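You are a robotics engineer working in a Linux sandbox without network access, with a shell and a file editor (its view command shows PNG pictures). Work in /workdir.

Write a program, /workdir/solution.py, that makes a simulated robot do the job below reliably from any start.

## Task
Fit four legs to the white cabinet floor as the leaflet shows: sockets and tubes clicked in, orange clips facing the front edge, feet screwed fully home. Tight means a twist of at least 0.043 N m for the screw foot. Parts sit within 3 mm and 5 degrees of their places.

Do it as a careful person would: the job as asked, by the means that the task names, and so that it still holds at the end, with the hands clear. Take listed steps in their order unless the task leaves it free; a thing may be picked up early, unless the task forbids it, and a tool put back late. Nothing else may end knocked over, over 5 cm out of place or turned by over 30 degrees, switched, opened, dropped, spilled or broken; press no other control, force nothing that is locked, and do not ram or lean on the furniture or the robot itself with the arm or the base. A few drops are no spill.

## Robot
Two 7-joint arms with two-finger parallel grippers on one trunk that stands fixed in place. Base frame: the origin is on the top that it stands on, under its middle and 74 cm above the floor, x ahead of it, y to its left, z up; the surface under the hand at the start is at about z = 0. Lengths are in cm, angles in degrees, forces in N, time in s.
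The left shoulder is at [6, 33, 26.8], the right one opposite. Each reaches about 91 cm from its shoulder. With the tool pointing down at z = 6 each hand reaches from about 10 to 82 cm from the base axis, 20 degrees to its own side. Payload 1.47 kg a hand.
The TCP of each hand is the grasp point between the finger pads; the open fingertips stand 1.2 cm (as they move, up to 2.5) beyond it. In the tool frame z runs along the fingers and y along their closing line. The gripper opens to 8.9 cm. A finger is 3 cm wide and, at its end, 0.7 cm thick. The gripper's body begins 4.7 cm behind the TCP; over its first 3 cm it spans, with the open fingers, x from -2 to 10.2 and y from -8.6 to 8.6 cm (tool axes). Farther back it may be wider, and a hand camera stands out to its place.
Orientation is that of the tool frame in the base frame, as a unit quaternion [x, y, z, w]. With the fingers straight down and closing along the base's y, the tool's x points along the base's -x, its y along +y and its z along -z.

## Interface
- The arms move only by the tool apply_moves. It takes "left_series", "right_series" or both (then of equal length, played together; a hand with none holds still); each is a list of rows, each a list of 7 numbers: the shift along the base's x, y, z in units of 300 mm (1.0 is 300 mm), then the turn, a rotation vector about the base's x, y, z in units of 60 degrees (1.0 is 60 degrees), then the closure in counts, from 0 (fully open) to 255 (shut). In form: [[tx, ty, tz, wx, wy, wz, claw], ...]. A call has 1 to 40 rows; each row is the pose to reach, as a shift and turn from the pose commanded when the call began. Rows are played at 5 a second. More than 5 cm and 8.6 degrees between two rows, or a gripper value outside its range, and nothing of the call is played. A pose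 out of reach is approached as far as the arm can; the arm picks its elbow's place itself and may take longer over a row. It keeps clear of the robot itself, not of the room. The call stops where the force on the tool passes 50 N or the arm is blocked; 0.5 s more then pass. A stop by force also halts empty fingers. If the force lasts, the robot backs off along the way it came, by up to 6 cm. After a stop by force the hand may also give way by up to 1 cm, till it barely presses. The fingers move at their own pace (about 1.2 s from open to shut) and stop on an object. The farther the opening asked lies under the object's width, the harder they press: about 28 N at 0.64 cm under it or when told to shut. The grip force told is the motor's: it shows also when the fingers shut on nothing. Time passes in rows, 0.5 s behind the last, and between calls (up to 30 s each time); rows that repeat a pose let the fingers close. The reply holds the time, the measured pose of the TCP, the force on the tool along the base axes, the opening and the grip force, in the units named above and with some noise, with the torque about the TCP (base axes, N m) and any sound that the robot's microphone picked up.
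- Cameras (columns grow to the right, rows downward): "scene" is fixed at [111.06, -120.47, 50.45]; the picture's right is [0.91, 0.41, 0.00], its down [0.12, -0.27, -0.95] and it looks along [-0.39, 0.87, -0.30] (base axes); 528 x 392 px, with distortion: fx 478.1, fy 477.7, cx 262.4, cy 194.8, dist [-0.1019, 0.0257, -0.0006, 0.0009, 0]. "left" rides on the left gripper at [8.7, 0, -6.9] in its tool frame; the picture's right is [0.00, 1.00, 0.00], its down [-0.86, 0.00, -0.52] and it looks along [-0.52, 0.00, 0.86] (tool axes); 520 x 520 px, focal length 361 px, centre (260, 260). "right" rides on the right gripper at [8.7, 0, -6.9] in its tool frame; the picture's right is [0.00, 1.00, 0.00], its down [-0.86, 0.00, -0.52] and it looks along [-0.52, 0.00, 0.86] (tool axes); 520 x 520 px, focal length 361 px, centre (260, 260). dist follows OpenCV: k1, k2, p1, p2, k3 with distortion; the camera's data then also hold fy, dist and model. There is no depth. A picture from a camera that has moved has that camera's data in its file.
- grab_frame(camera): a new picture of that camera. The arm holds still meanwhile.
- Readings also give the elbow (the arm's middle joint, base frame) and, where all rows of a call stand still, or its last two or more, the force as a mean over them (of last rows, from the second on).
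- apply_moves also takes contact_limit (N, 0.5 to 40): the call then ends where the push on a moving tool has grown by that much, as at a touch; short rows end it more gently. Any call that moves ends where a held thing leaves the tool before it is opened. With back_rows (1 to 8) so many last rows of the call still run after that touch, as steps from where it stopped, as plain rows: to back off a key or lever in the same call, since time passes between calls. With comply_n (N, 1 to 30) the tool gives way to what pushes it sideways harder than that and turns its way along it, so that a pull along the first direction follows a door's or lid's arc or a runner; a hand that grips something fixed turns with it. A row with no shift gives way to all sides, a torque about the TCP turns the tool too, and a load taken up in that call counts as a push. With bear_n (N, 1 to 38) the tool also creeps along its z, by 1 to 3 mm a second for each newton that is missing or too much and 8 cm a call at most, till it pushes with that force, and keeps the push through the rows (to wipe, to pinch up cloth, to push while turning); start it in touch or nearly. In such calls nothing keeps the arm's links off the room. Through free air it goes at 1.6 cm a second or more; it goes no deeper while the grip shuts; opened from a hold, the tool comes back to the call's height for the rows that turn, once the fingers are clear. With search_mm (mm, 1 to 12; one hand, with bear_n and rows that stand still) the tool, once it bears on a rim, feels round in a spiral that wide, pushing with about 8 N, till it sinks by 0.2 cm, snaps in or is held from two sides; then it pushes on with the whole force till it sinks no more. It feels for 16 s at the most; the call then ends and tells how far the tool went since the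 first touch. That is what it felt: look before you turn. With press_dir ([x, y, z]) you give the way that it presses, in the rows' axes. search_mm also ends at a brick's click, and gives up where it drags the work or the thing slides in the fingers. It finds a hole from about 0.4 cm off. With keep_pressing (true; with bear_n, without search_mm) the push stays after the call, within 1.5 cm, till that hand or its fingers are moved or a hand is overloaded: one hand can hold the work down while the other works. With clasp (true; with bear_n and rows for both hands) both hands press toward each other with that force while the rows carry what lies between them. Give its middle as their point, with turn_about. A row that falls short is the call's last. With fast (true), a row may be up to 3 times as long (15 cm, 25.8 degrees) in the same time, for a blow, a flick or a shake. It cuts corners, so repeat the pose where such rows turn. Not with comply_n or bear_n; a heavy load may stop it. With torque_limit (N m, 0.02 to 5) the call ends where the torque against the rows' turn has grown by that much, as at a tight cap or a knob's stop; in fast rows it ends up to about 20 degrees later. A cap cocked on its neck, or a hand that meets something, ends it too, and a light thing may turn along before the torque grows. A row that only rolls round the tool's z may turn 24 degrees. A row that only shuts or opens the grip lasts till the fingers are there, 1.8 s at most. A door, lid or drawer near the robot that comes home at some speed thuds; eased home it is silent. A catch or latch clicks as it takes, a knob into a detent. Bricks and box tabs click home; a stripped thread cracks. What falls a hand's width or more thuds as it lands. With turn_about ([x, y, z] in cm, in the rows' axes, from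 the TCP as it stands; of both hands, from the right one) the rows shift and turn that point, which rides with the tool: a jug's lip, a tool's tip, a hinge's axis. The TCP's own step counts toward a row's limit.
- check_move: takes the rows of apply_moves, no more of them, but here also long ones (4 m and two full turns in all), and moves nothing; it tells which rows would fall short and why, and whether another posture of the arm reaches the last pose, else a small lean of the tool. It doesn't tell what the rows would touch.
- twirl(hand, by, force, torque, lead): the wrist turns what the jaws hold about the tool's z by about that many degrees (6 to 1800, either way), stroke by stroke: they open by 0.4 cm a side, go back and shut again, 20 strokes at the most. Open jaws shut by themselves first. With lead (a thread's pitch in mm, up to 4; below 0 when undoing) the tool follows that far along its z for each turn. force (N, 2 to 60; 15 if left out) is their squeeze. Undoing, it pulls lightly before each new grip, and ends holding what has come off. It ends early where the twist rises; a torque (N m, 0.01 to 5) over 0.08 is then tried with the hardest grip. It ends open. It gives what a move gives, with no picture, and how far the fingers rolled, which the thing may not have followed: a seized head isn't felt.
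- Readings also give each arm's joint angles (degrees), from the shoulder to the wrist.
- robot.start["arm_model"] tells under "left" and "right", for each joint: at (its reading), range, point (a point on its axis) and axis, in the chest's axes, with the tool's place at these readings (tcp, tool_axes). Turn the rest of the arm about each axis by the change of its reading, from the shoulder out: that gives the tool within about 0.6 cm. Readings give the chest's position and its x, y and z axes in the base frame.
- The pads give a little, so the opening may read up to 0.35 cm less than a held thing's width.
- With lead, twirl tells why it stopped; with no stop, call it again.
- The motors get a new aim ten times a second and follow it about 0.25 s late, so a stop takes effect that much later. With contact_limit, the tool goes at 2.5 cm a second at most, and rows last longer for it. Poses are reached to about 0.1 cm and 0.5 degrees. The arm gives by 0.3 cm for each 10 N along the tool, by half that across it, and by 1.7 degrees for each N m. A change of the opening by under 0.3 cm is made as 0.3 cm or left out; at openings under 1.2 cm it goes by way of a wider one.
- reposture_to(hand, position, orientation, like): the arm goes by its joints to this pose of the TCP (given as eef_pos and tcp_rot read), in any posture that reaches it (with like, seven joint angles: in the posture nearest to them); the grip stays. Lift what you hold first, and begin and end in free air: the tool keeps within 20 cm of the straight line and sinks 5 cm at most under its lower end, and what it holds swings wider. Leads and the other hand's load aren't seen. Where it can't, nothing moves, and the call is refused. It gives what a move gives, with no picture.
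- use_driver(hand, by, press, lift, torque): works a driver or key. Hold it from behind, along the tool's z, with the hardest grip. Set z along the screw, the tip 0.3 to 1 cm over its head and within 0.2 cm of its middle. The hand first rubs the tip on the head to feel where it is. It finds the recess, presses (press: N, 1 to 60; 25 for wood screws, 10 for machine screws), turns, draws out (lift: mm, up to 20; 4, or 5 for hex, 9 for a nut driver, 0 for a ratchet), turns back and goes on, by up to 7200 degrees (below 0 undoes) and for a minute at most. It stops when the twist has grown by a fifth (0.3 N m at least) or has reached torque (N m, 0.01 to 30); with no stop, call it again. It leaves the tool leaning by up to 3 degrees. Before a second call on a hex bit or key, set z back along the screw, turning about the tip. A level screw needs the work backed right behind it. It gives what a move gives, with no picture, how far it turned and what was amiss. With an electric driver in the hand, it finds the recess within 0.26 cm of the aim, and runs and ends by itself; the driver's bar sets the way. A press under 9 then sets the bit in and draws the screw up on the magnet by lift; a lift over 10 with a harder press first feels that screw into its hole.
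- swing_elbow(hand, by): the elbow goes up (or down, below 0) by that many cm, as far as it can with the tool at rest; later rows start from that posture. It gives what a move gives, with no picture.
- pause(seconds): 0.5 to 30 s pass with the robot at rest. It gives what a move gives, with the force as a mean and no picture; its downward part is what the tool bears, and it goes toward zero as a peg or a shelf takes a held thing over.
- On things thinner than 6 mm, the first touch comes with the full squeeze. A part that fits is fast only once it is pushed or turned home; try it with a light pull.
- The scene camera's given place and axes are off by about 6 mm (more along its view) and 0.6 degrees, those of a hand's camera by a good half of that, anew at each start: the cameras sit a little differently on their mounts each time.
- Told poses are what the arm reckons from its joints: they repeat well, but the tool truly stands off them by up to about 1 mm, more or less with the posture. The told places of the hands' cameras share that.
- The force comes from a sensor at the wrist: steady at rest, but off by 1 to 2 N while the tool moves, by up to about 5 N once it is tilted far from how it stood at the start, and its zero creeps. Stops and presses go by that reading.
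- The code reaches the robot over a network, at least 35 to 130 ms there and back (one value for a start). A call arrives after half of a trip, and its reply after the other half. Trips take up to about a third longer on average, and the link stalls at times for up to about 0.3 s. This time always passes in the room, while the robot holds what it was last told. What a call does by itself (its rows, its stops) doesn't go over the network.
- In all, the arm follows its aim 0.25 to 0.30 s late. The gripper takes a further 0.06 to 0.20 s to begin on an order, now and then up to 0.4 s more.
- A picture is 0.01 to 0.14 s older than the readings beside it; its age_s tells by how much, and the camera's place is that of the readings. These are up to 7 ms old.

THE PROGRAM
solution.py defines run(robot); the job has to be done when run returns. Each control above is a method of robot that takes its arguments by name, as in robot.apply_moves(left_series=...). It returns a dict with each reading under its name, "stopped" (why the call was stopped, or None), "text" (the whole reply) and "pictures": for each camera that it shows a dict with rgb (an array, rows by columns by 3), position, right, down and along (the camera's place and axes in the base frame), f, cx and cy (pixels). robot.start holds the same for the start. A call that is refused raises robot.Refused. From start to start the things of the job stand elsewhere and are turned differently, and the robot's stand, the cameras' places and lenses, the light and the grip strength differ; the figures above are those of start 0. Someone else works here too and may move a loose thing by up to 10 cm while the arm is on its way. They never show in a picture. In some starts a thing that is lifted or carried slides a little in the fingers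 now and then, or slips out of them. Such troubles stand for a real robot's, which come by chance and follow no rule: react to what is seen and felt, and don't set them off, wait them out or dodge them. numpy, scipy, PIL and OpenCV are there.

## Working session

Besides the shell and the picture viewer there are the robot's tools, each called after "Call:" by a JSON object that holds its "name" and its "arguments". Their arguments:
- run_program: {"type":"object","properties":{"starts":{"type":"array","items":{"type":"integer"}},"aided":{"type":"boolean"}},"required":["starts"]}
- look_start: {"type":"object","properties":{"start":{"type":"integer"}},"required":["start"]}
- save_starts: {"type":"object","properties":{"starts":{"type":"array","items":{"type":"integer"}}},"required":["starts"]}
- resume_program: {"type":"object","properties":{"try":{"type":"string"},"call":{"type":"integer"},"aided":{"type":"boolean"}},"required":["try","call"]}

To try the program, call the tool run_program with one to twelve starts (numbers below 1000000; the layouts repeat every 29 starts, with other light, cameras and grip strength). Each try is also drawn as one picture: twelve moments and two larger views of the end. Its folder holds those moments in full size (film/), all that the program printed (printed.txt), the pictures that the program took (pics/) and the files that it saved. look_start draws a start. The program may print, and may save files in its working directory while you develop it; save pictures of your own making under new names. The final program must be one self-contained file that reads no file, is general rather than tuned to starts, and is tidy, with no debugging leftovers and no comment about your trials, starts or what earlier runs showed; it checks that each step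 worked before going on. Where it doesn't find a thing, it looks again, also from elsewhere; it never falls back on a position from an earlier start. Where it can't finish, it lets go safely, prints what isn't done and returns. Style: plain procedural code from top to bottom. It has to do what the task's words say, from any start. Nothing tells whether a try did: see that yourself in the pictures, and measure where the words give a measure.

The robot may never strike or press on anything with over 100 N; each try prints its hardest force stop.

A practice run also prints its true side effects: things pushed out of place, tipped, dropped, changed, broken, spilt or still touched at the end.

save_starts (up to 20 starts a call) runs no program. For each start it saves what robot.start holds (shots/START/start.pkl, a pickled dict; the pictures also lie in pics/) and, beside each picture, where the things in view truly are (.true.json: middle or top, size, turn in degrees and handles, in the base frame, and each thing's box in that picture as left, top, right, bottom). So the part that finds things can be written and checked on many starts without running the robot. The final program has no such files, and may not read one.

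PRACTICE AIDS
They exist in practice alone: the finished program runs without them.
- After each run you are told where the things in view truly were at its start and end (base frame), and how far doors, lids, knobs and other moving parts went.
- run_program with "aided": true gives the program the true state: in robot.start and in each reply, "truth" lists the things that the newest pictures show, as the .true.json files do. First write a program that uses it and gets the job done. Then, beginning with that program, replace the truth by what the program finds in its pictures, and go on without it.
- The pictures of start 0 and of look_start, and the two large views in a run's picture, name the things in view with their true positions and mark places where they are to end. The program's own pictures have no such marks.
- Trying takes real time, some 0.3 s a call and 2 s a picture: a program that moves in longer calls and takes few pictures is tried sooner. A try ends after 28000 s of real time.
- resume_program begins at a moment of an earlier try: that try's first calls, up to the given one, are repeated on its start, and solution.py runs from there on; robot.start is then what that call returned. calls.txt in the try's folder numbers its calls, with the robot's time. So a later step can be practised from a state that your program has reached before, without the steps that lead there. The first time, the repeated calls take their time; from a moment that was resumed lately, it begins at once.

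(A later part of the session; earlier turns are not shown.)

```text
tube 2 left grip (3.21, 28.1) inhand [ 0.02 -0.03  3.37] 0 panel ([53.2, -6.8, 0.9], -88.0, 0) 
   5N left 0.33 [-0.1, 0.1, 0.3] []
   18N left -0.11 [-2.1, 1.1, 15.9] ['heard: snap']
   -> ([61.3, 7.4, 6.6], 66.0, 0) 
loose tube [([48.6, -47.8, 4.7], 70.0, 0), ([51.5, -39.5, 4.7], 70.0, 0)]
tube 1 right grip (3.21, 28.2) inhand [ 0.06 -0.07  3.26] 0 panel ([53.2, -6.8, 0.9], -88.0, 0) 
   5N left 0.62 [0.3, -0.7, -0.5] []
   18N left -0.02 [-2.4, -2.4, 18.6] ['heard: snap']
   -> ([45.1, -21.1, 6.6], 108.0, 0) 
loose tube [([51.5, -39.5, 4.7], 70.0, 0)]
tube 3 right grip (3.21, 28.0) inhand [ 0.03 -0.07  3.37] 1 panel ([53.2, -6.8, 0.9], -88.0, 0) 
   5N left 0.18 [0.3, -0.9, -0.1] []
   18N left -0.08 [-3.5, -1.3, 18.3] ['heard: snap']
   -> ([62.1, -20.6, 6.6], 103.0, 0) 
loose clip [([64.7, -48.1, 2.9], 160.0, 0), ([66.6, 22.3, 2.9], -1.0, 0)]
clip 0 left grip (4.07, 27.4) inhand [-0.02 -0.01  2.13] 0 panel ([53.2, -6.8, 0.9], -88.0, 0) 
   5N left 1.04 [-0.2, -0.1, -0.2] []
   -> ([43.6, 6.9, 5.7], -87.0, 0) 
loose clip [([64.7, -48.1, 2.9], 160.0, 0)]
STOP stopped in row 5 (right hand): the held thing left the tool; the commanded pose is now the measured one
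!! lift stopped in row 5 (right hand): the held thing left the tool; the commanded pose is now the measured one
!! after [([62.4, -46.3, 2.9], -162.0, 180), ([43.6, 6.9, 5.7], -87.0, 0)]
loose foot [([41.3, -45.2, 2.9], 70.0, 0), ([43.6, 18.9, 2.9], 89.0, 0), ([44.3, -37.0, 2.9], 70.0, 0), ([39.1, 34.1, 2.5], 84.0, 0)]
foot 0 left grip (5.08, 27.5) inhand [-0.02  0.04  2.99] 0 panel ([53.2, -6.8, 0.9], -88.0, 0) 
   5N left 0.29 [-0.3, 0.1, -0.3] []
   -> ([44.3, 6.9, 11.0], 49.0, 0) ([43.6, 6.9, 5.7], -87.0, 0)
loose foot [([41.3, -45.2, 2.9], 70.0, 0), ([43.6, 18.9, 2.9], 89.0, 0), ([44.3, -37.0, 2.9], 70.0, 0)]
foot 2 left grip (5.12, 27.5) inhand [-0.04  0.    2.99] 1 panel ([53.2, -6.8, 0.9], -88.0, 0) 
   5N left 0.19 [-0.1, 0.5, -0.5] []
   -> ([61.3, 7.4, 11.0], 84.0, 0) 
loose foot [([41.3, -45.2, 2.9], 70.0, 0), ([44.3, -37.0, 2.9], 70.0, 0)]
foot 1 right grip (5.12, 26.9) inhand [ 0.04 -0.04  2.98] 0 panel ([53.2, -6.8, 0.9], -88.0, 0) 
   5N left 0.29 [0.5, -0.5, -0.1] []
   -> ([45.1, -21.1, 11.0], 107.0, 0) ([43.6, 6.9, 5.7], -87.0, 0)
loose foot [([44.2, -36.9, 2.9], 70.0, 0)]
foot 3 right grip (5.08, 27.4) inhand [ 0.08 -0.04  2.99] 0 panel ([53.2, -6.8, 0.9], -88.0, 0) 
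   5N left -0.04 [-0.7, -1.6, 3.3] []
   -> ([62.1, -20.5, 11.0], 89.0, 0)

start 17: the program ran to its end; ended at 401 s after 306 calls; force stops 0; side effects: none; picture: runs/012_start17/film.png
truly, at the start (base frame, cm): cabinet floor panel middle [55.5, -9.8, 0.9], turned 85.0 degrees; toe kick clip middle [70.1, -40.3, 2.9], turned -179.0 degrees; toe kick clip middle [67.4, 29.7, 2.9], turned 17.0 degrees; leg socket middle [62.4, -45.6, 3.2], turned 91.0 degrees; leg tube middle [54.9, -45.8, 4.7], turned 91.0 degrees; screw foot middle [42.4, -49.9, 2.5], turned -175.0 degrees; leg socket middle [61.0, 23.9, 3.2], turned 107.0 degrees; leg tube middle [53.8, 21.8, 4.7], turned 107.0 degrees; screw foot middle [46.4, 19.6, 2.9], turned 107.0 degrees; leg socket middle [62.2, -36.8, 3.2], turned 91.0 degrees; leg tube middle [54.7, -37.0, 4.7], turned 91.0 degrees; screw foot middle [41.6, -41.7, 2.5], turned -100.0 degrees; leg socket middle [58.5, 32.4, 3.2], turned 107.0 degrees; leg tube middle [51.3, 30.2, 4.7], turned 107.0 degrees; screw foot middle [43.9, 28.1, 2.9], turned 107.0 degrees; left leg board middle [58.3, -41.3, 1.1], turned 91.0 degrees
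truly, at the end (base frame, cm): cabinet floor panel middle [55.4, -9.8, 0.9], turned 85.0 degrees; toe kick clip middle [63.2, -24.6, 5.7], turned 85.0 degrees; toe kick clip middle [65.9, 3.1, 5.7], turned 77.0 degrees; leg socket middle [45.6, -22.9, 2.8], turned 104.0 degrees; leg tube middle [45.6, -22.9, 6.6], turned 105.0 degrees; screw foot middle [45.7, -22.9, 11.0], turned -135.0 degrees; leg socket middle [48.3, 4.9, 2.8], turned 56.0 degrees; leg tube middle [48.3, 4.9, 6.6], turned 56.0 degrees; screw foot middle [48.3, 4.9, 11.0], turned 91.0 degrees; leg socket middle [62.6, -24.6, 2.8], turned 99.0 degrees; leg tube middle [62.6, -24.6, 6.6], turned 99.0 degrees; screw foot middle [62.6, -24.6, 11.0], turned -78.0 degrees; leg socket middle [65.2, 3.3, 2.8], turned 63.0 degrees; leg tube middle [65.2, 3.3, 6.6], turned 63.0 degrees; screw foot middle [65.2, 3.3, 11.0], turned 87.0 degrees; teal crew t-shirt middle [22.8, -51.3, 4.4], its own corners (two of the hem, then the upper outer ends) [[32.2, -50.5, 0.3], [21.8, -53.2, 0.2], [30.9, -38.4, 1.2], [29.7, -57.2, 0.1]], the middle of its top edge [11.8, -48.1, 0.4], 12% lying open
: snap']
   -> ([65.3, 3.3, 6.6], 63.0, 0) 
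loose tube [([54.9, -45.8, 4.7], 91.0, 0), ([53.8, 21.8, 4.7], 107.0, 0), ([54.6, -37.0, 4.7], 91.0, 0)]
tube 3 left grip (3.19, 27.9) inhand [-0.11 -0.02  3.43] 1 panel ([55.5, -9.8, 0.9], 85.0, 0) 
   5N left 0.80 [-0.1, 0.2, -0.1] []
   18N left -0.13 [-1.8, 0.5, 17.3] ['heard: snap']
   -> ([48.3, 4.9, 6.6], 56.0, 0) 
loose tube [([54.9, -45.8, 4.7], 91.0, 0), ([54.6, -37.0, 4.7], 91.0, 0)]
tube 0 right grip (3.19, 27.7) inhand [ 0.   -0.02  3.33] 0 panel ([55.5, -9.8, 0.9], 85.0, 0) 
   5N left 0.17 [1.0, -0.2, -0.4] []
   18N left -0.01 [-2.3, -0.7, 17.9] ['heard: snap']
   -> ([62.6, -24.5, 6.6], 99.0, 0) 
loose tube [([54.9, -45.8, 4.7], 91.0, 0)]
tube 2 right grip (3.19, 28.0) inhand [-0.01  0.02  3.39] 0 panel ([55.5, -9.8, 0.9], 85.0, 0) 
   5N left 0.36 [0.4, -0.3, -0.3] []
   18N left -0.08 [-2.3, -1.0, 17.8] ['heard: snap']
   -> ([45.7, -22.9, 6.6], 105.0, 0) 
loose clip [([70.0, -40.3, 2.9], -179.0, 0), ([67.4, 29.7, 2.9], 17.0, 0)]
clip 1 left grip (4.03, 27.2) inhand [-1.45 -0.04  2.22] 0 panel ([55.5, -9.8, 0.9], 85.0, 0) !! SLID
   5N left 0.50 [-0.1, -0.5, 0.6] []
   -> ([66.0, 3.1, 5.7], 77.0, 0) 
loose clip [([70.0, -40.3, 2.9], -179.0, 0)]
clip 0 right grip (4.07, 26.9) inhand [-0.1  -0.01  2.04] 0 panel ([55.5, -9.8, 0.9], 85.0, 0) 
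   5N left 0.26 [0.3, -0.3, -0.4] []
   -> ([63.3, -24.6, 5.7], 85.0, 0) 
loose foot [([42.3, -49.9, 2.5], -175.0, 0), ([46.4, 19.6, 2.9], 107.0, 0), ([41.6, -41.7, 2.5], -100.0, 0), ([43.9, 28.1, 2.9], 107.0, 0)]
foot 1 left grip (5.13, 27.3) inhand [ 0.07 -0.03  2.99] 1 panel ([55.5, -9.8, 0.9], 85.0, 0) 
   5N left 0.01 [-0.8, 0.8, 5.8] []
   -> ([65.3, 3.3, 11.0], 87.0, 0) ([66.0, 3.1, 5.7], 77.0, 0)
loose foot [([42.3, -49.9, 2.5], -175.0, 0), ([46.4, 19.6, 2.9], 107.0, 0), ([41.6, -41.7, 2.5], -100.0, 0)]
foot 3 left grip (5.05, 27.0) inhand [ 0.08 -0.02  2.95] 0 panel ([55.5, -9.8, 0.9], 85.0, 0) 
   5N left 0.09 [0.5, -0.5, -0.1] []
   -> ([48.3, 4.9, 11.0], 91.0, 0) 
loose foot [([42.3, -49.9, 2.5], -175.0, 0), ([41.6, -41.7, 2.5], -100.0, 0)]
foot 0 right grip (5.13, 27.0) inhand [ 0.1  -0.11  2.94] 0 panel ([55.5, -9.8, 0.9], 85.0, 0) 
   5N left -0.01 [0.7, 1.0, 1.5] []
   -> ([62.6, -24.6, 11.0], -78.0, 0) ([63.2, -24.6, 5.7], 85.0, 0)
loose foot [([42.3, -49.9, 2.5], -175.0, 0)]
foot 2 right grip (5.09, 27.3) inhand [0.11 0.02 2.81] 0 panel ([55.5, -9.8, 0.9], 85.0, 0) 
   5N left 0.05 [1.2, -0.1, -3.2] []
   -> ([45.7, -22.9, 11.0], -135.0, 0)

start 19: the program ran to its end; ended at 413 s after 306 calls; force stops 0; side effects: none; picture: runs/012_start19/film.png
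truly, at the start (base frame, cm): cabinet floor panel middle [52.6, -8.0, 0.9], turned 96.0 degrees; toe kick clip middle [67.2, -42.5, 2.9], turned 170.0 degrees; toe kick clip middle [68.1, 22.5, 2.9], turned -6.0 degrees; leg socket middle [58.6, -46.2, 3.2], turned 80.0 degrees; leg tube middle [51.2, -45.0, 4.7], turned 80.0 degrees; screw foot middle [39.2, -48.5, 2.5], turned -142.0 degrees; leg socket middle [60.0, 19.6, 3.2], turned 84.0 degrees; leg tube middle [52.5, 20.3, 4.7], turned 84.0 degrees; screw foot middle [39.4, 18.3, 2.5], turned -177.0 degrees; leg socket middle [60.1, -37.6, 3.2], turned 80.0 degrees; leg tube middle [52.7, -36.3, 4.7], turned 80.0 degrees; screw foot middle [40.3, -33.3, 2.5], turned -175.0 degrees; leg socket middle [60.8, 28.3, 3.2], turned 84.0 degrees; leg tube middle [53.4, 29.1, 4.7], turned 84.0 degrees; screw foot middle [45.7, 29.8, 2.9], turned 84.0 degrees; right leg board middle [56.4, 24.4, 1.1], turned 84.0 degrees
truly, at the end (base frame, cm): cabinet floor panel middle [52.6, -8.0, 0.9], turned 96.0 degrees; toe kick clip middle [63.1, -21.0, 5.7], turned 97.0 degrees; toe kick clip middle [60.2, 6.9, 5.7], turned 97.0 degrees; leg socket middle [62.5, -21.1, 2.8], turned 102.0 degrees; leg tube middle [62.5, -21.1, 6.6], turned 102.0 degrees; screw foot middle [45.6, -22.9, 11.0], turned -103.0 degrees; leg socket middle [42.6, 5.0, 2.8], turned 53.0 degrees; leg tube middle [42.6, 5.0, 6.6], turned 53.0 degrees; screw foot middle [59.5, 6.8, 11.0], turned -180.0 degrees; leg socket middle [45.6, -22.9, 2.8], turned 105.0 degrees; leg tube middle [45.6, -22.9, 6.6], turned 105.0 degrees; screw foot middle [62.5, -21.1, 11.0], turned -163.0 degrees; leg socket middle [59.5, 6.8, 2.8], turned 65.0 degrees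; leg tube middle [59.5, 6.8, 6.6], turned 65.0 degrees; screw foot middle [42.6, 5.0, 11.0], turned 51.0 degrees; teal crew t-shirt middle [22.8, -51.3, 4.4], its own corners (two of the hem, then the upper outer ends) [[32.2, -50.5, 0.3], [21.8, -53.2, 0.2], [30.9, -38.4, 1.2], [29.7, -57.2, 0.1]], the middle of its top edge [11.8, -48.1, 0.4], 12% lying open
7.6] ['heard: snap']
   -> ([59.5, 6.8, 6.6], 65.0, 0) 
loose tube [([51.2, -45.0, 4.7], 80.0, 0), ([52.5, 20.3, 4.7], 84.0, 0), ([52.7, -36.3, 4.7], 80.0, 0)]
tube 3 left grip (3.2, 27.6) inhand [-0.05 -0.02  3.43] 0 panel ([52.6, -8.0, 0.9], 96.0, 0) 
   5N left 0.55 [0.1, -0.2, -0.2] []
   18N left -0.11 [-1.7, 1.3, 17.2] ['heard: snap']
   -> ([42.6, 5.0, 6.6], 53.0, 0) 
loose tube [([51.2, -45.0, 4.7], 80.0, 0), ([52.7, -36.3, 4.7], 80.0, 0)]
tube 0 right grip (3.2, 27.7) inhand [ 0.03 -0.05  3.3 ] 0 panel ([52.6, -8.0, 0.9], 96.0, 0) 
   5N left 0.23 [0.0, 0.0, -0.3] []
   18N left -0.04 [-2.4, -0.2, 16.8] ['heard: snap']
   -> ([62.5, -21.0, 6.6], 102.0, 0) 
loose tube [([52.7, -36.3, 4.7], 80.0, 0)]
tube 2 right grip (3.2, 27.3) inhand [ 0.01 -0.02  3.37] 1 panel ([52.6, -8.0, 0.9], 96.0, 0) 
   5N left 0.51 [0.1, 0.3, 0.0] []
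   18N left -0.05 [-2.2, -0.2, 18.1] ['heard: snap']
   -> ([45.6, -22.9, 6.6], 105.0, 0) 
loose clip [([67.2, -42.5, 2.9], 170.0, 0), ([68.1, 22.5, 2.9], -6.0, 0)]
clip 1 left grip (4.08, 28.2) inhand [0.18 0.   2.16] 1 panel ([52.6, -8.0, 0.9], 96.0, 0) 
   5N left 0.16 [-0.7, -0.2, 0.4] []
   -> ([60.2, 6.9, 5.7], 97.0, 0) 
loose clip [([67.2, -42.5, 2.9], 170.0, 0)]
clip 0 right grip (4.08, 28.0) inhand [-0.07 -0.06  2.2 ] 0 panel ([52.6, -8.0, 0.9], 96.0, 0) 
   5N left 0.35 [0.0, 0.1, 0.1] []
   -> ([63.1, -21.0, 5.7], 97.0, 0) 
loose foot [([39.2, -48.5, 2.5], -142.0, 0), ([39.4, 18.3, 2.5], -177.0, 0), ([40.3, -33.3, 2.5], -175.0, 0), ([45.7, 29.8, 2.9], 84.0, 0)]
foot 1 left grip (5.12, 27.6) inhand [-0.1   0.02  2.96] 0 panel ([52.6, -8.0, 0.9], 96.0, 0) 
   5N left -0.03 [-2.9, -0.4, 5.1] []
   -> ([59.5, 6.8, 11.0], -180.0, 0) ([60.2, 6.9, 5.7], 97.0, 0)
loose foot [([39.2, -48.5, 2.5], -142.0, 0), ([40.3, -33.3, 2.5], -175.0, 0), ([45.7, 29.8, 2.9], 84.0, 0)]
foot 3 left grip (5.12, 27.4) inhand [-0.03  0.01  2.92] 1 panel ([52.6, -8.0, 0.9], 96.0, 0) 
   5N left 0.34 [-0.3, -0.5, 0.2] []
   -> ([42.6, 5.0, 11.0], 51.0, 0) 
loose foot [([39.2, -48.5, 2.5], -142.0, 0), ([40.3, -33.3, 2.5], -175.0, 0)]
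foot 0 right grip (5.12, 27.1) inhand [-0.08 -0.08  2.9 ] 0 panel ([52.6, -8.0, 0.9], 96.0, 0) 
   5N left -0.00 [-0.5, -0.1, 2.4] []
   -> ([62.5, -21.1, 11.0], -163.0, 0) ([63.1, -21.0, 5.7], 97.0, 0)
loose foot [([39.2, -48.5, 2.5], -142.0, 0)]
foot 2 right grip (5.12, 27.0) inhand [-0.09 -0.02  3.01] 0 panel ([52.6, -8.0, 0.9], 96.0, 0) 
   5N left 0.13 [0.2, 0.3, -0.3] []
   -> ([45.6, -22.9, 11.0], -103.0, 0)

start 25: the program ran to its end; ended at 416 s after 306 calls; force stops 0; side effects: none; picture: runs/012_start25/film.png
truly, at the start (base frame, cm): cabinet floor panel middle [58.6, -5.5, 0.9], turned 91.0 degrees; toe kick clip middle [68.7, -38.6, 2.9], turned -178.0 degrees; toe kick clip middle [68.8, 23.6, 2.9], turned -4.0 degrees; leg socket middle [61.1, -44.0, 3.2], turned 92.0 degrees; leg tube middle [53.6, -44.3, 4.7], turned 92.0 degrees; screw foot middle [47.5, -50.4, 2.5], turned 2.0 degrees; leg socket middle [60.8, 20.4, 3.2], turned 86.0 degrees; leg tube middle [53.3, 20.9, 4.7], turned 86.0 degrees; screw foot middle [45.6, 21.4, 2.9], turned 86.0 degrees; leg socket middle [60.8, -35.2, 3.2], turned 92.0 degrees; leg tube middle [53.3, -35.5, 4.7], turned 92.0 degrees; screw foot middle [40.0, -32.6, 2.5], turned 59.0 degrees; leg socket middle [61.4, 29.2, 3.2], turned 86.0 degrees; leg tube middle [53.9, 29.7, 4.7], turned 86.0 degrees; screw foot middle [40.8, 30.1, 2.5], turned 76.0 degrees; leg leaflet middle [25.6, -3.0, 13.3], turned 78.0 degrees
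truly, at the end (base frame, cm): cabinet floor panel middle [58.5, -5.5, 0.9], turned 91.0 degrees; toe kick clip middle [67.9, -19.4, 5.7], turned 92.0 degrees; toe kick clip middle [67.6, 8.5, 5.7], turned 91.0 degrees; leg socket middle [50.2, -19.6, 2.8], turned 107.0 degrees; leg tube middle [50.2, -19.6, 6.6], turned 107.0 degrees; screw foot middle [50.2, -19.6, 11.0], turned 42.0 degrees; leg socket middle [49.9, 8.4, 2.8], turned 61.0 degrees; leg tube middle [49.9, 8.4, 6.6], turned 61.0 degrees; screw foot middle [49.9, 8.4, 11.0], turned 72.0 degrees; leg socket middle [67.2, -19.4, 2.8], turned 102.0 degrees; leg tube middle [67.2, -19.4, 6.6], turned 103.0 degrees; screw foot middle [67.2, -19.4, 11.0], turned 71.0 degrees; leg socket middle [66.9, 8.6, 2.8], turned 69.0 degrees; leg tube middle [66.9, 8.6, 6.6], turned 68.0 degrees; screw foot middle [66.9, 8.6, 11.0], turned 59.0 degrees; teal crew t-shirt middle [22.8, -51.3, 4.4], its own corners (two of the hem, then the upper outer ends) [[32.2, -50.5, 0.3], [21.8, -53.2, 0.2], [30.9, -38.4, 1.2], [29.7, -57.2, 0.1]], the middle of its top edge [11.8, -48.1, 0.4], 12% lying open
.3] []
   18N left -0.03 [-2.0, 1.4, 16.8] ['heard: snap']
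   -> ([66.9, 8.6, 6.6], 68.0, 0) 
loose tube [([53.6, -44.3, 4.7], 92.0, 0), ([53.3, 20.9, 4.7], 86.0, 0), ([53.3, -35.5, 4.7], 92.0, 0)]
tube 3 left grip (3.2, 24.8) inhand [0.04 0.01 3.34] 1 panel ([58.6, -5.5, 0.9], 91.0, 0) 
   5N left 0.37 [-0.3, 0.4, -0.4] []
   18N left -0.05 [-1.2, 1.0, 16.7] ['heard: snap']
   -> ([49.9, 8.4, 6.6], 61.0, 0) 
loose tube [([53.6, -44.3, 4.7], 92.0, 0), ([53.3, -35.5, 4.7], 92.0, 0)]
tube 0 right grip (3.2, 24.7) inhand [ 0.1  -0.04  3.27] 0 panel ([58.6, -5.5, 0.9], 91.0, 0) 
   5N left 0.79 [0.1, 0.3, 0.4] []
   18N left -0.02 [-2.2, 0.4, 16.1] ['heard: snap']
   -> ([67.2, -19.4, 6.6], 103.0, 0) 
loose tube [([53.6, -44.3, 4.7], 92.0, 0)]
tube 2 right grip (3.2, 24.8) inhand [ 0.02 -0.01  3.39] 0 panel ([58.6, -5.5, 0.9], 91.0, 0) 
   5N left 0.87 [0.1, 0.1, 0.3] []
   18N left -0.05 [-0.8, -0.3, 15.2] ['heard: snap']
   -> ([50.2, -19.6, 6.6], 107.0, 0) 
loose clip [([68.7, -38.6, 2.9], -178.0, 0), ([68.8, 23.6, 2.9], -4.0, 0)]
clip 1 left grip (4.07, 24.9) inhand [0.02 0.04 2.07] 0 panel ([58.6, -5.5, 0.9], 91.0, 0) 
   5N left 0.08 [-3.9, 2.2, 6.3] []
   -> ([67.7, 8.5, 5.7], 91.0, 0) 
loose clip [([68.7, -38.6, 2.9], -178.0, 0)]
clip 0 right grip (4.07, 24.5) inhand [-0.19  0.01  2.15] 0 panel ([58.6, -5.5, 0.9], 91.0, 0) 
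   5N left 0.27 [0.3, 0.3, 0.4] []
   -> ([67.9, -19.4, 5.7], 92.0, 0) 
loose foot [([47.5, -50.4, 2.5], 2.0, 0), ([45.6, 21.4, 2.9], 86.0, 0), ([40.0, -32.6, 2.5], 59.0, 0), ([40.8, 30.1, 2.5], 76.0, 0)]
foot 1 left grip (5.04, 24.7) inhand [-0.04  0.14  2.92] 0 panel ([58.6, -5.5, 0.9], 91.0, 0) 
   5N left -0.01 [-3.5, 0.7, 5.4] []
   -> ([66.9, 8.6, 11.0], 59.0, 0) ([67.7, 8.6, 5.7], 91.0, 0)
loose foot [([47.5, -50.4, 2.5], 2.0, 0), ([45.6, 21.4, 2.9], 86.0, 0), ([40.0, -32.6, 2.5], 59.0, 0)]
foot 3 left grip (5.04, 24.0) inhand [-0.02  0.05  2.98] 0 panel ([58.6, -5.5, 0.9], 91.0, 0) 
   5N left 0.37 [0.2, 0.2, 0.1] []
   -> ([49.9, 8.4, 11.0], 72.0, 0) 
loose foot [([47.5, -50.4, 2.5], 2.0, 0), ([40.0, -32.6, 2.5], 59.0, 0)]
foot 0 right grip (5.08, 24.8) inhand [0.05 0.03 3.04] 0 panel ([58.6, -5.5, 0.9], 91.0, 0) 
   5N left -0.03 [-0.7, 0.0, 3.4] []
   -> ([67.2, -19.4, 11.0], 71.0, 0) ([67.9, -19.4, 5.7], 92.0, 0)
loose foot [([47.5, -50.4, 2.5], 2.0, 0)]
foot 2 right grip (5.13, 24.1) inhand [-0.03 -0.05  3.03] 0 panel ([58.5, -5.5, 0.9], 91.0, 0) 
   5N left 0.33 [0.6, 0.4, 0.0] []
   -> ([50.2, -19.6, 11.0], 42.0, 0)

start 32: the program ran to its end; ended at 425 s after 308 calls; force stops 0; side effects: none; picture: runs/012_start32/film.png
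truly, at the start (base frame, cm): cabinet floor panel middle [50.9, -7.9, 0.9], turned 95.0 degrees; toe kick clip middle [63.0, -39.8, 2.9], turned -170.0 degrees; toe kick clip middle [68.8, 25.1, 2.9], turned -4.0 degrees; leg socket middle [56.2, -46.2, 3.2], turned 100.0 degrees; leg tube middle [48.9, -47.5, 4.7], turned 100.0 degrees; screw foot middle [41.3, -48.9, 2.9], turned 100.0 degrees; leg socket middle [60.8, 21.9, 3.2], turned 86.0 degrees; leg tube middle [53.3, 22.4, 4.7], turned 86.0 degrees; screw foot middle [40.4, 22.6, 2.5], turned 61.0 degrees; leg socket middle [54.7, -37.5, 3.2], turned 100.0 degrees; leg tube middle [47.3, -38.9, 4.7], turned 100.0 degrees; screw foot middle [39.7, -40.2, 2.9], turned 100.0 degrees; leg socket middle [61.3, 30.7, 3.2], turned 86.0 degrees; leg tube middle [53.8, 31.2, 4.7], turned 86.0 degrees; screw foot middle [46.2, 31.6, 2.9], turned 86.0 degrees; leg leaflet middle [21.8, -5.4, 13.3], turned 91.0 degrees
truly, at the end (base frame, cm): cabinet floor panel middle [50.8, -7.9, 0.9], turned 95.0 degrees; toe kick clip middle [61.1, -21.1, 5.7], turned 96.0 degrees; toe kick clip middle [58.7, 6.9, 5.7], turned 94.0 degrees; leg socket middle [43.6, -22.6, 2.8], turned 106.0 degrees; leg tube middle [43.6, -22.6, 6.6], turned 106.0 degrees; screw foot middle [43.6, -22.6, 11.0], turned 139.0 degrees; leg socket middle [41.2, 5.3, 2.8], turned 51.0 degrees; leg tube middle [41.2, 5.3, 6.6], turned 52.0 degrees; screw foot middle [58.1, 6.8, 11.0], turned 52.0 degrees; leg socket middle [60.5, -21.1, 2.8], turned 102.0 degrees; leg tube middle [60.5, -21.1, 6.6], turned 103.0 degrees; screw foot middle [60.5, -21.1, 11.0], turned 125.0 degrees; leg socket middle [58.1, 6.8, 2.8], turned 64.0 degrees; leg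 tube middle [58.1, 6.8, 6.6], turned 64.0 degrees; screw foot middle [41.2, 5.3, 11.0], turned 50.0 degrees; left leg board middle [51.5, -42.6, 1.1], turned 100.0 degrees
 16.9] ['heard: snap']
   -> ([58.2, 6.8, 6.6], 64.0, 0) 
loose tube [([48.8, -47.5, 4.7], 100.0, 0), ([53.3, 22.4, 4.7], 87.0, 0), ([47.3, -38.8, 4.7], 100.0, 0)]
tube 3 left grip (3.21, 28.0) inhand [-0.02  0.02  3.3 ] 0 panel ([50.9, -7.9, 0.9], 95.0, 0) 
   5N left 0.48 [-0.2, 0.3, -0.4] []
   18N left -0.03 [-2.3, 0.7, 17.1] ['heard: snap']
   -> ([41.2, 5.3, 6.6], 52.0, 0) 
loose tube [([48.8, -47.5, 4.7], 100.0, 0), ([47.3, -38.8, 4.7], 100.0, 0)]
tube 0 right grip (3.21, 27.4) inhand [-0.11 -0.05  3.5 ] 1 panel ([50.9, -7.9, 0.9], 95.0, 0) 
   5N left 0.30 [0.4, -0.3, 0.2] []
   18N left -0.11 [-1.5, -0.9, 17.1] ['heard: snap']
   -> ([60.5, -21.1, 6.6], 103.0, 0) 
loose tube [([48.8, -47.5, 4.7], 100.0, 0)]
tube 2 right grip (3.21, 27.7) inhand [-0.03 -0.09  3.37] 0 panel ([50.9, -7.9, 0.9], 95.0, 0) 
   5N left 0.83 [0.1, 0.0, -0.2] []
   18N left -0.00 [-1.1, 0.2, 16.0] ['heard: snap']
   -> ([43.6, -22.6, 6.6], 106.0, 0) 
loose clip [([63.0, -39.8, 2.9], -170.0, 0), ([68.8, 25.1, 2.9], -3.0, 0)]
clip 1 left grip (4.08, 27.6) inhand [0.02 0.   2.04] 0 panel ([50.9, -7.9, 0.9], 95.0, 0) 
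   5N left 0.13 [-0.3, -0.1, 0.0] []
   -> ([58.8, 6.9, 5.7], 94.0, 0) 
loose clip [([63.0, -39.8, 2.9], -170.0, 0)]
clip 0 right grip (4.08, 27.9) inhand [-0.12 -0.14  2.03] 0 panel ([50.9, -7.9, 0.9], 95.0, 0) 
   5N left 0.36 [0.3, 0.0, 0.3] []
   -> ([61.2, -21.1, 5.7], 95.0, 0) 
loose foot [([41.2, -48.8, 2.9], 100.0, 0), ([40.4, 22.6, 2.5], 61.0, 0), ([39.7, -40.2, 2.9], 100.0, 0), ([46.1, 31.7, 2.9], 86.0, 0)]
foot 1 left grip (5.04, 27.5) inhand [-0.02 -0.01  3.02] 0 panel ([50.9, -7.9, 0.9], 95.0, 0) 
   5N left -0.04 [-1.9, 0.3, 1.9] []
   -> ([58.1, 6.8, 11.0], 52.0, 0) ([58.7, 6.9, 5.7], 94.0, 0)
loose foot [([41.2, -48.8, 2.9], 100.0, 0), ([39.7, -40.2, 2.9], 100.0, 0), ([46.1, 31.7, 2.9], 86.0, 0)]
foot 3 left grip (5.13, 27.2) inhand [ 0.02 -0.07  2.89] 0 panel ([50.8, -7.9, 0.9], 95.0, 0) 
   5N left 0.16 [-1.1, 0.8, -0.9] []
   -> ([41.2, 5.3, 11.0], 50.0, 0) 
loose foot [([41.2, -48.8, 2.9], 100.0, 0), ([39.7, -40.2, 2.9], 100.0, 0)]
foot 0 right grip (5.13, 27.6) inhand [ 0.   -0.13  3.02] 0 panel ([50.8, -7.9, 0.9], 95.0, 0) 
   5N left -0.04 [-0.6, -0.4, -0.3] []
   -> ([60.5, -21.1, 11.0], 125.0, 0) ([61.1, -21.1, 5.7], 96.0, 0)
loose foot [([41.2, -48.9, 2.9], 100.0, 0)]
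foot 2 right grip (5.04, 27.1) inhand [ 0.01 -0.07  3.01] 0 panel ([50.8, -7.9, 0.9], 95.0, 0) 
   5N left 0.29 [0.5, -0.2, -0.1] []
   -> ([43.6, -22.6, 11.0], 139.0, 0)
```

```bash
cd /workdir; grep -H '!!\|STOP\|Error\|search' runs/012*/printed.txt | cut -c10-260
```

```text
start10/printed.txt:   search left 0.54 ['the left tool went since the first touch: [-0.3, -0.03, -0.61]', 'stopped in row 15 (left hand): it sank and bears again, or is held from two sides; the commanded pose is now the measured one']
start12/printed.txt:   search left 0.04 ['the right tool went since the first touch: [0.05, -0.35, -0.99]']
start13/printed.txt:   search left 0.57 ['the left tool went since the first touch: [-0.25, 0.03, -0.61]', 'stopped in row 13 (left hand): it sank and bears again, or is held from two sides; the commanded pose is now the measured one']
start13/printed.txt:   search left 0.61 ['the right tool went since the first touch: [0.09, -0.27, -0.6]', 'stopped in row 15 (right hand): it sank and bears again, or is held from two sides; the commanded pose is now the measured one']
start15/printed.txt:STOP stopped in row 5 (right hand): the held thing left the tool; the commanded pose is now the measured one
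start15/printed.txt:!! lift stopped in row 5 (right hand): the held thing left the tool; the commanded pose is now the measured one
start15/printed.txt:!! after [([62.4, -46.3, 2.9], -162.0, 180), ([43.6, 6.9, 5.7], -87.0, 0)]
start17/printed.txt:clip 1 left grip (4.03, 27.2) inhand [-1.45 -0.04  2.22] 0 panel ([55.5, -9.8, 0.9], 85.0, 0) !! SLID
start32/printed.txt:   search left 0.48 ['the right tool went since the first touch: [-0.31, -0.07, -0.63]', 'stopped in row 15 (right hand): it sank and bears again, or is held from two sides; the commanded pose is now the measured one']
start5/printed.txt:tube 0 right grip (3.2, 27.6) inhand [-0.1  -0.07  3.6 ] 0 panel ([57.1, -9.2, 0.9], 94.0, 0) !! SLID
start5/printed.txt:!! empty clip ([69.3, 25.4, 2.9], 3.0, 0)
start5/printed.txt:!! after [([66.6, -43.2, 2.9], 171.0, 0), ([68.1, 25.7, 2.9], 2.0, 0)]
start8/printed.txt:   search left 0.63 ['the left tool went since the first touch: [-0.27, 0.06, -0.59]', 'stopped in row 15 (left hand): it sank and bears again, or is held from two sides; the commanded pose is now the measured one']
start8/printed.txt:tube 3 left grip (3.2, 27.6) inhand [-0.04 -0.05  3.96] 1 panel ([57.2, -4.9, 0.9], 91.0, 0) !! SLID
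```

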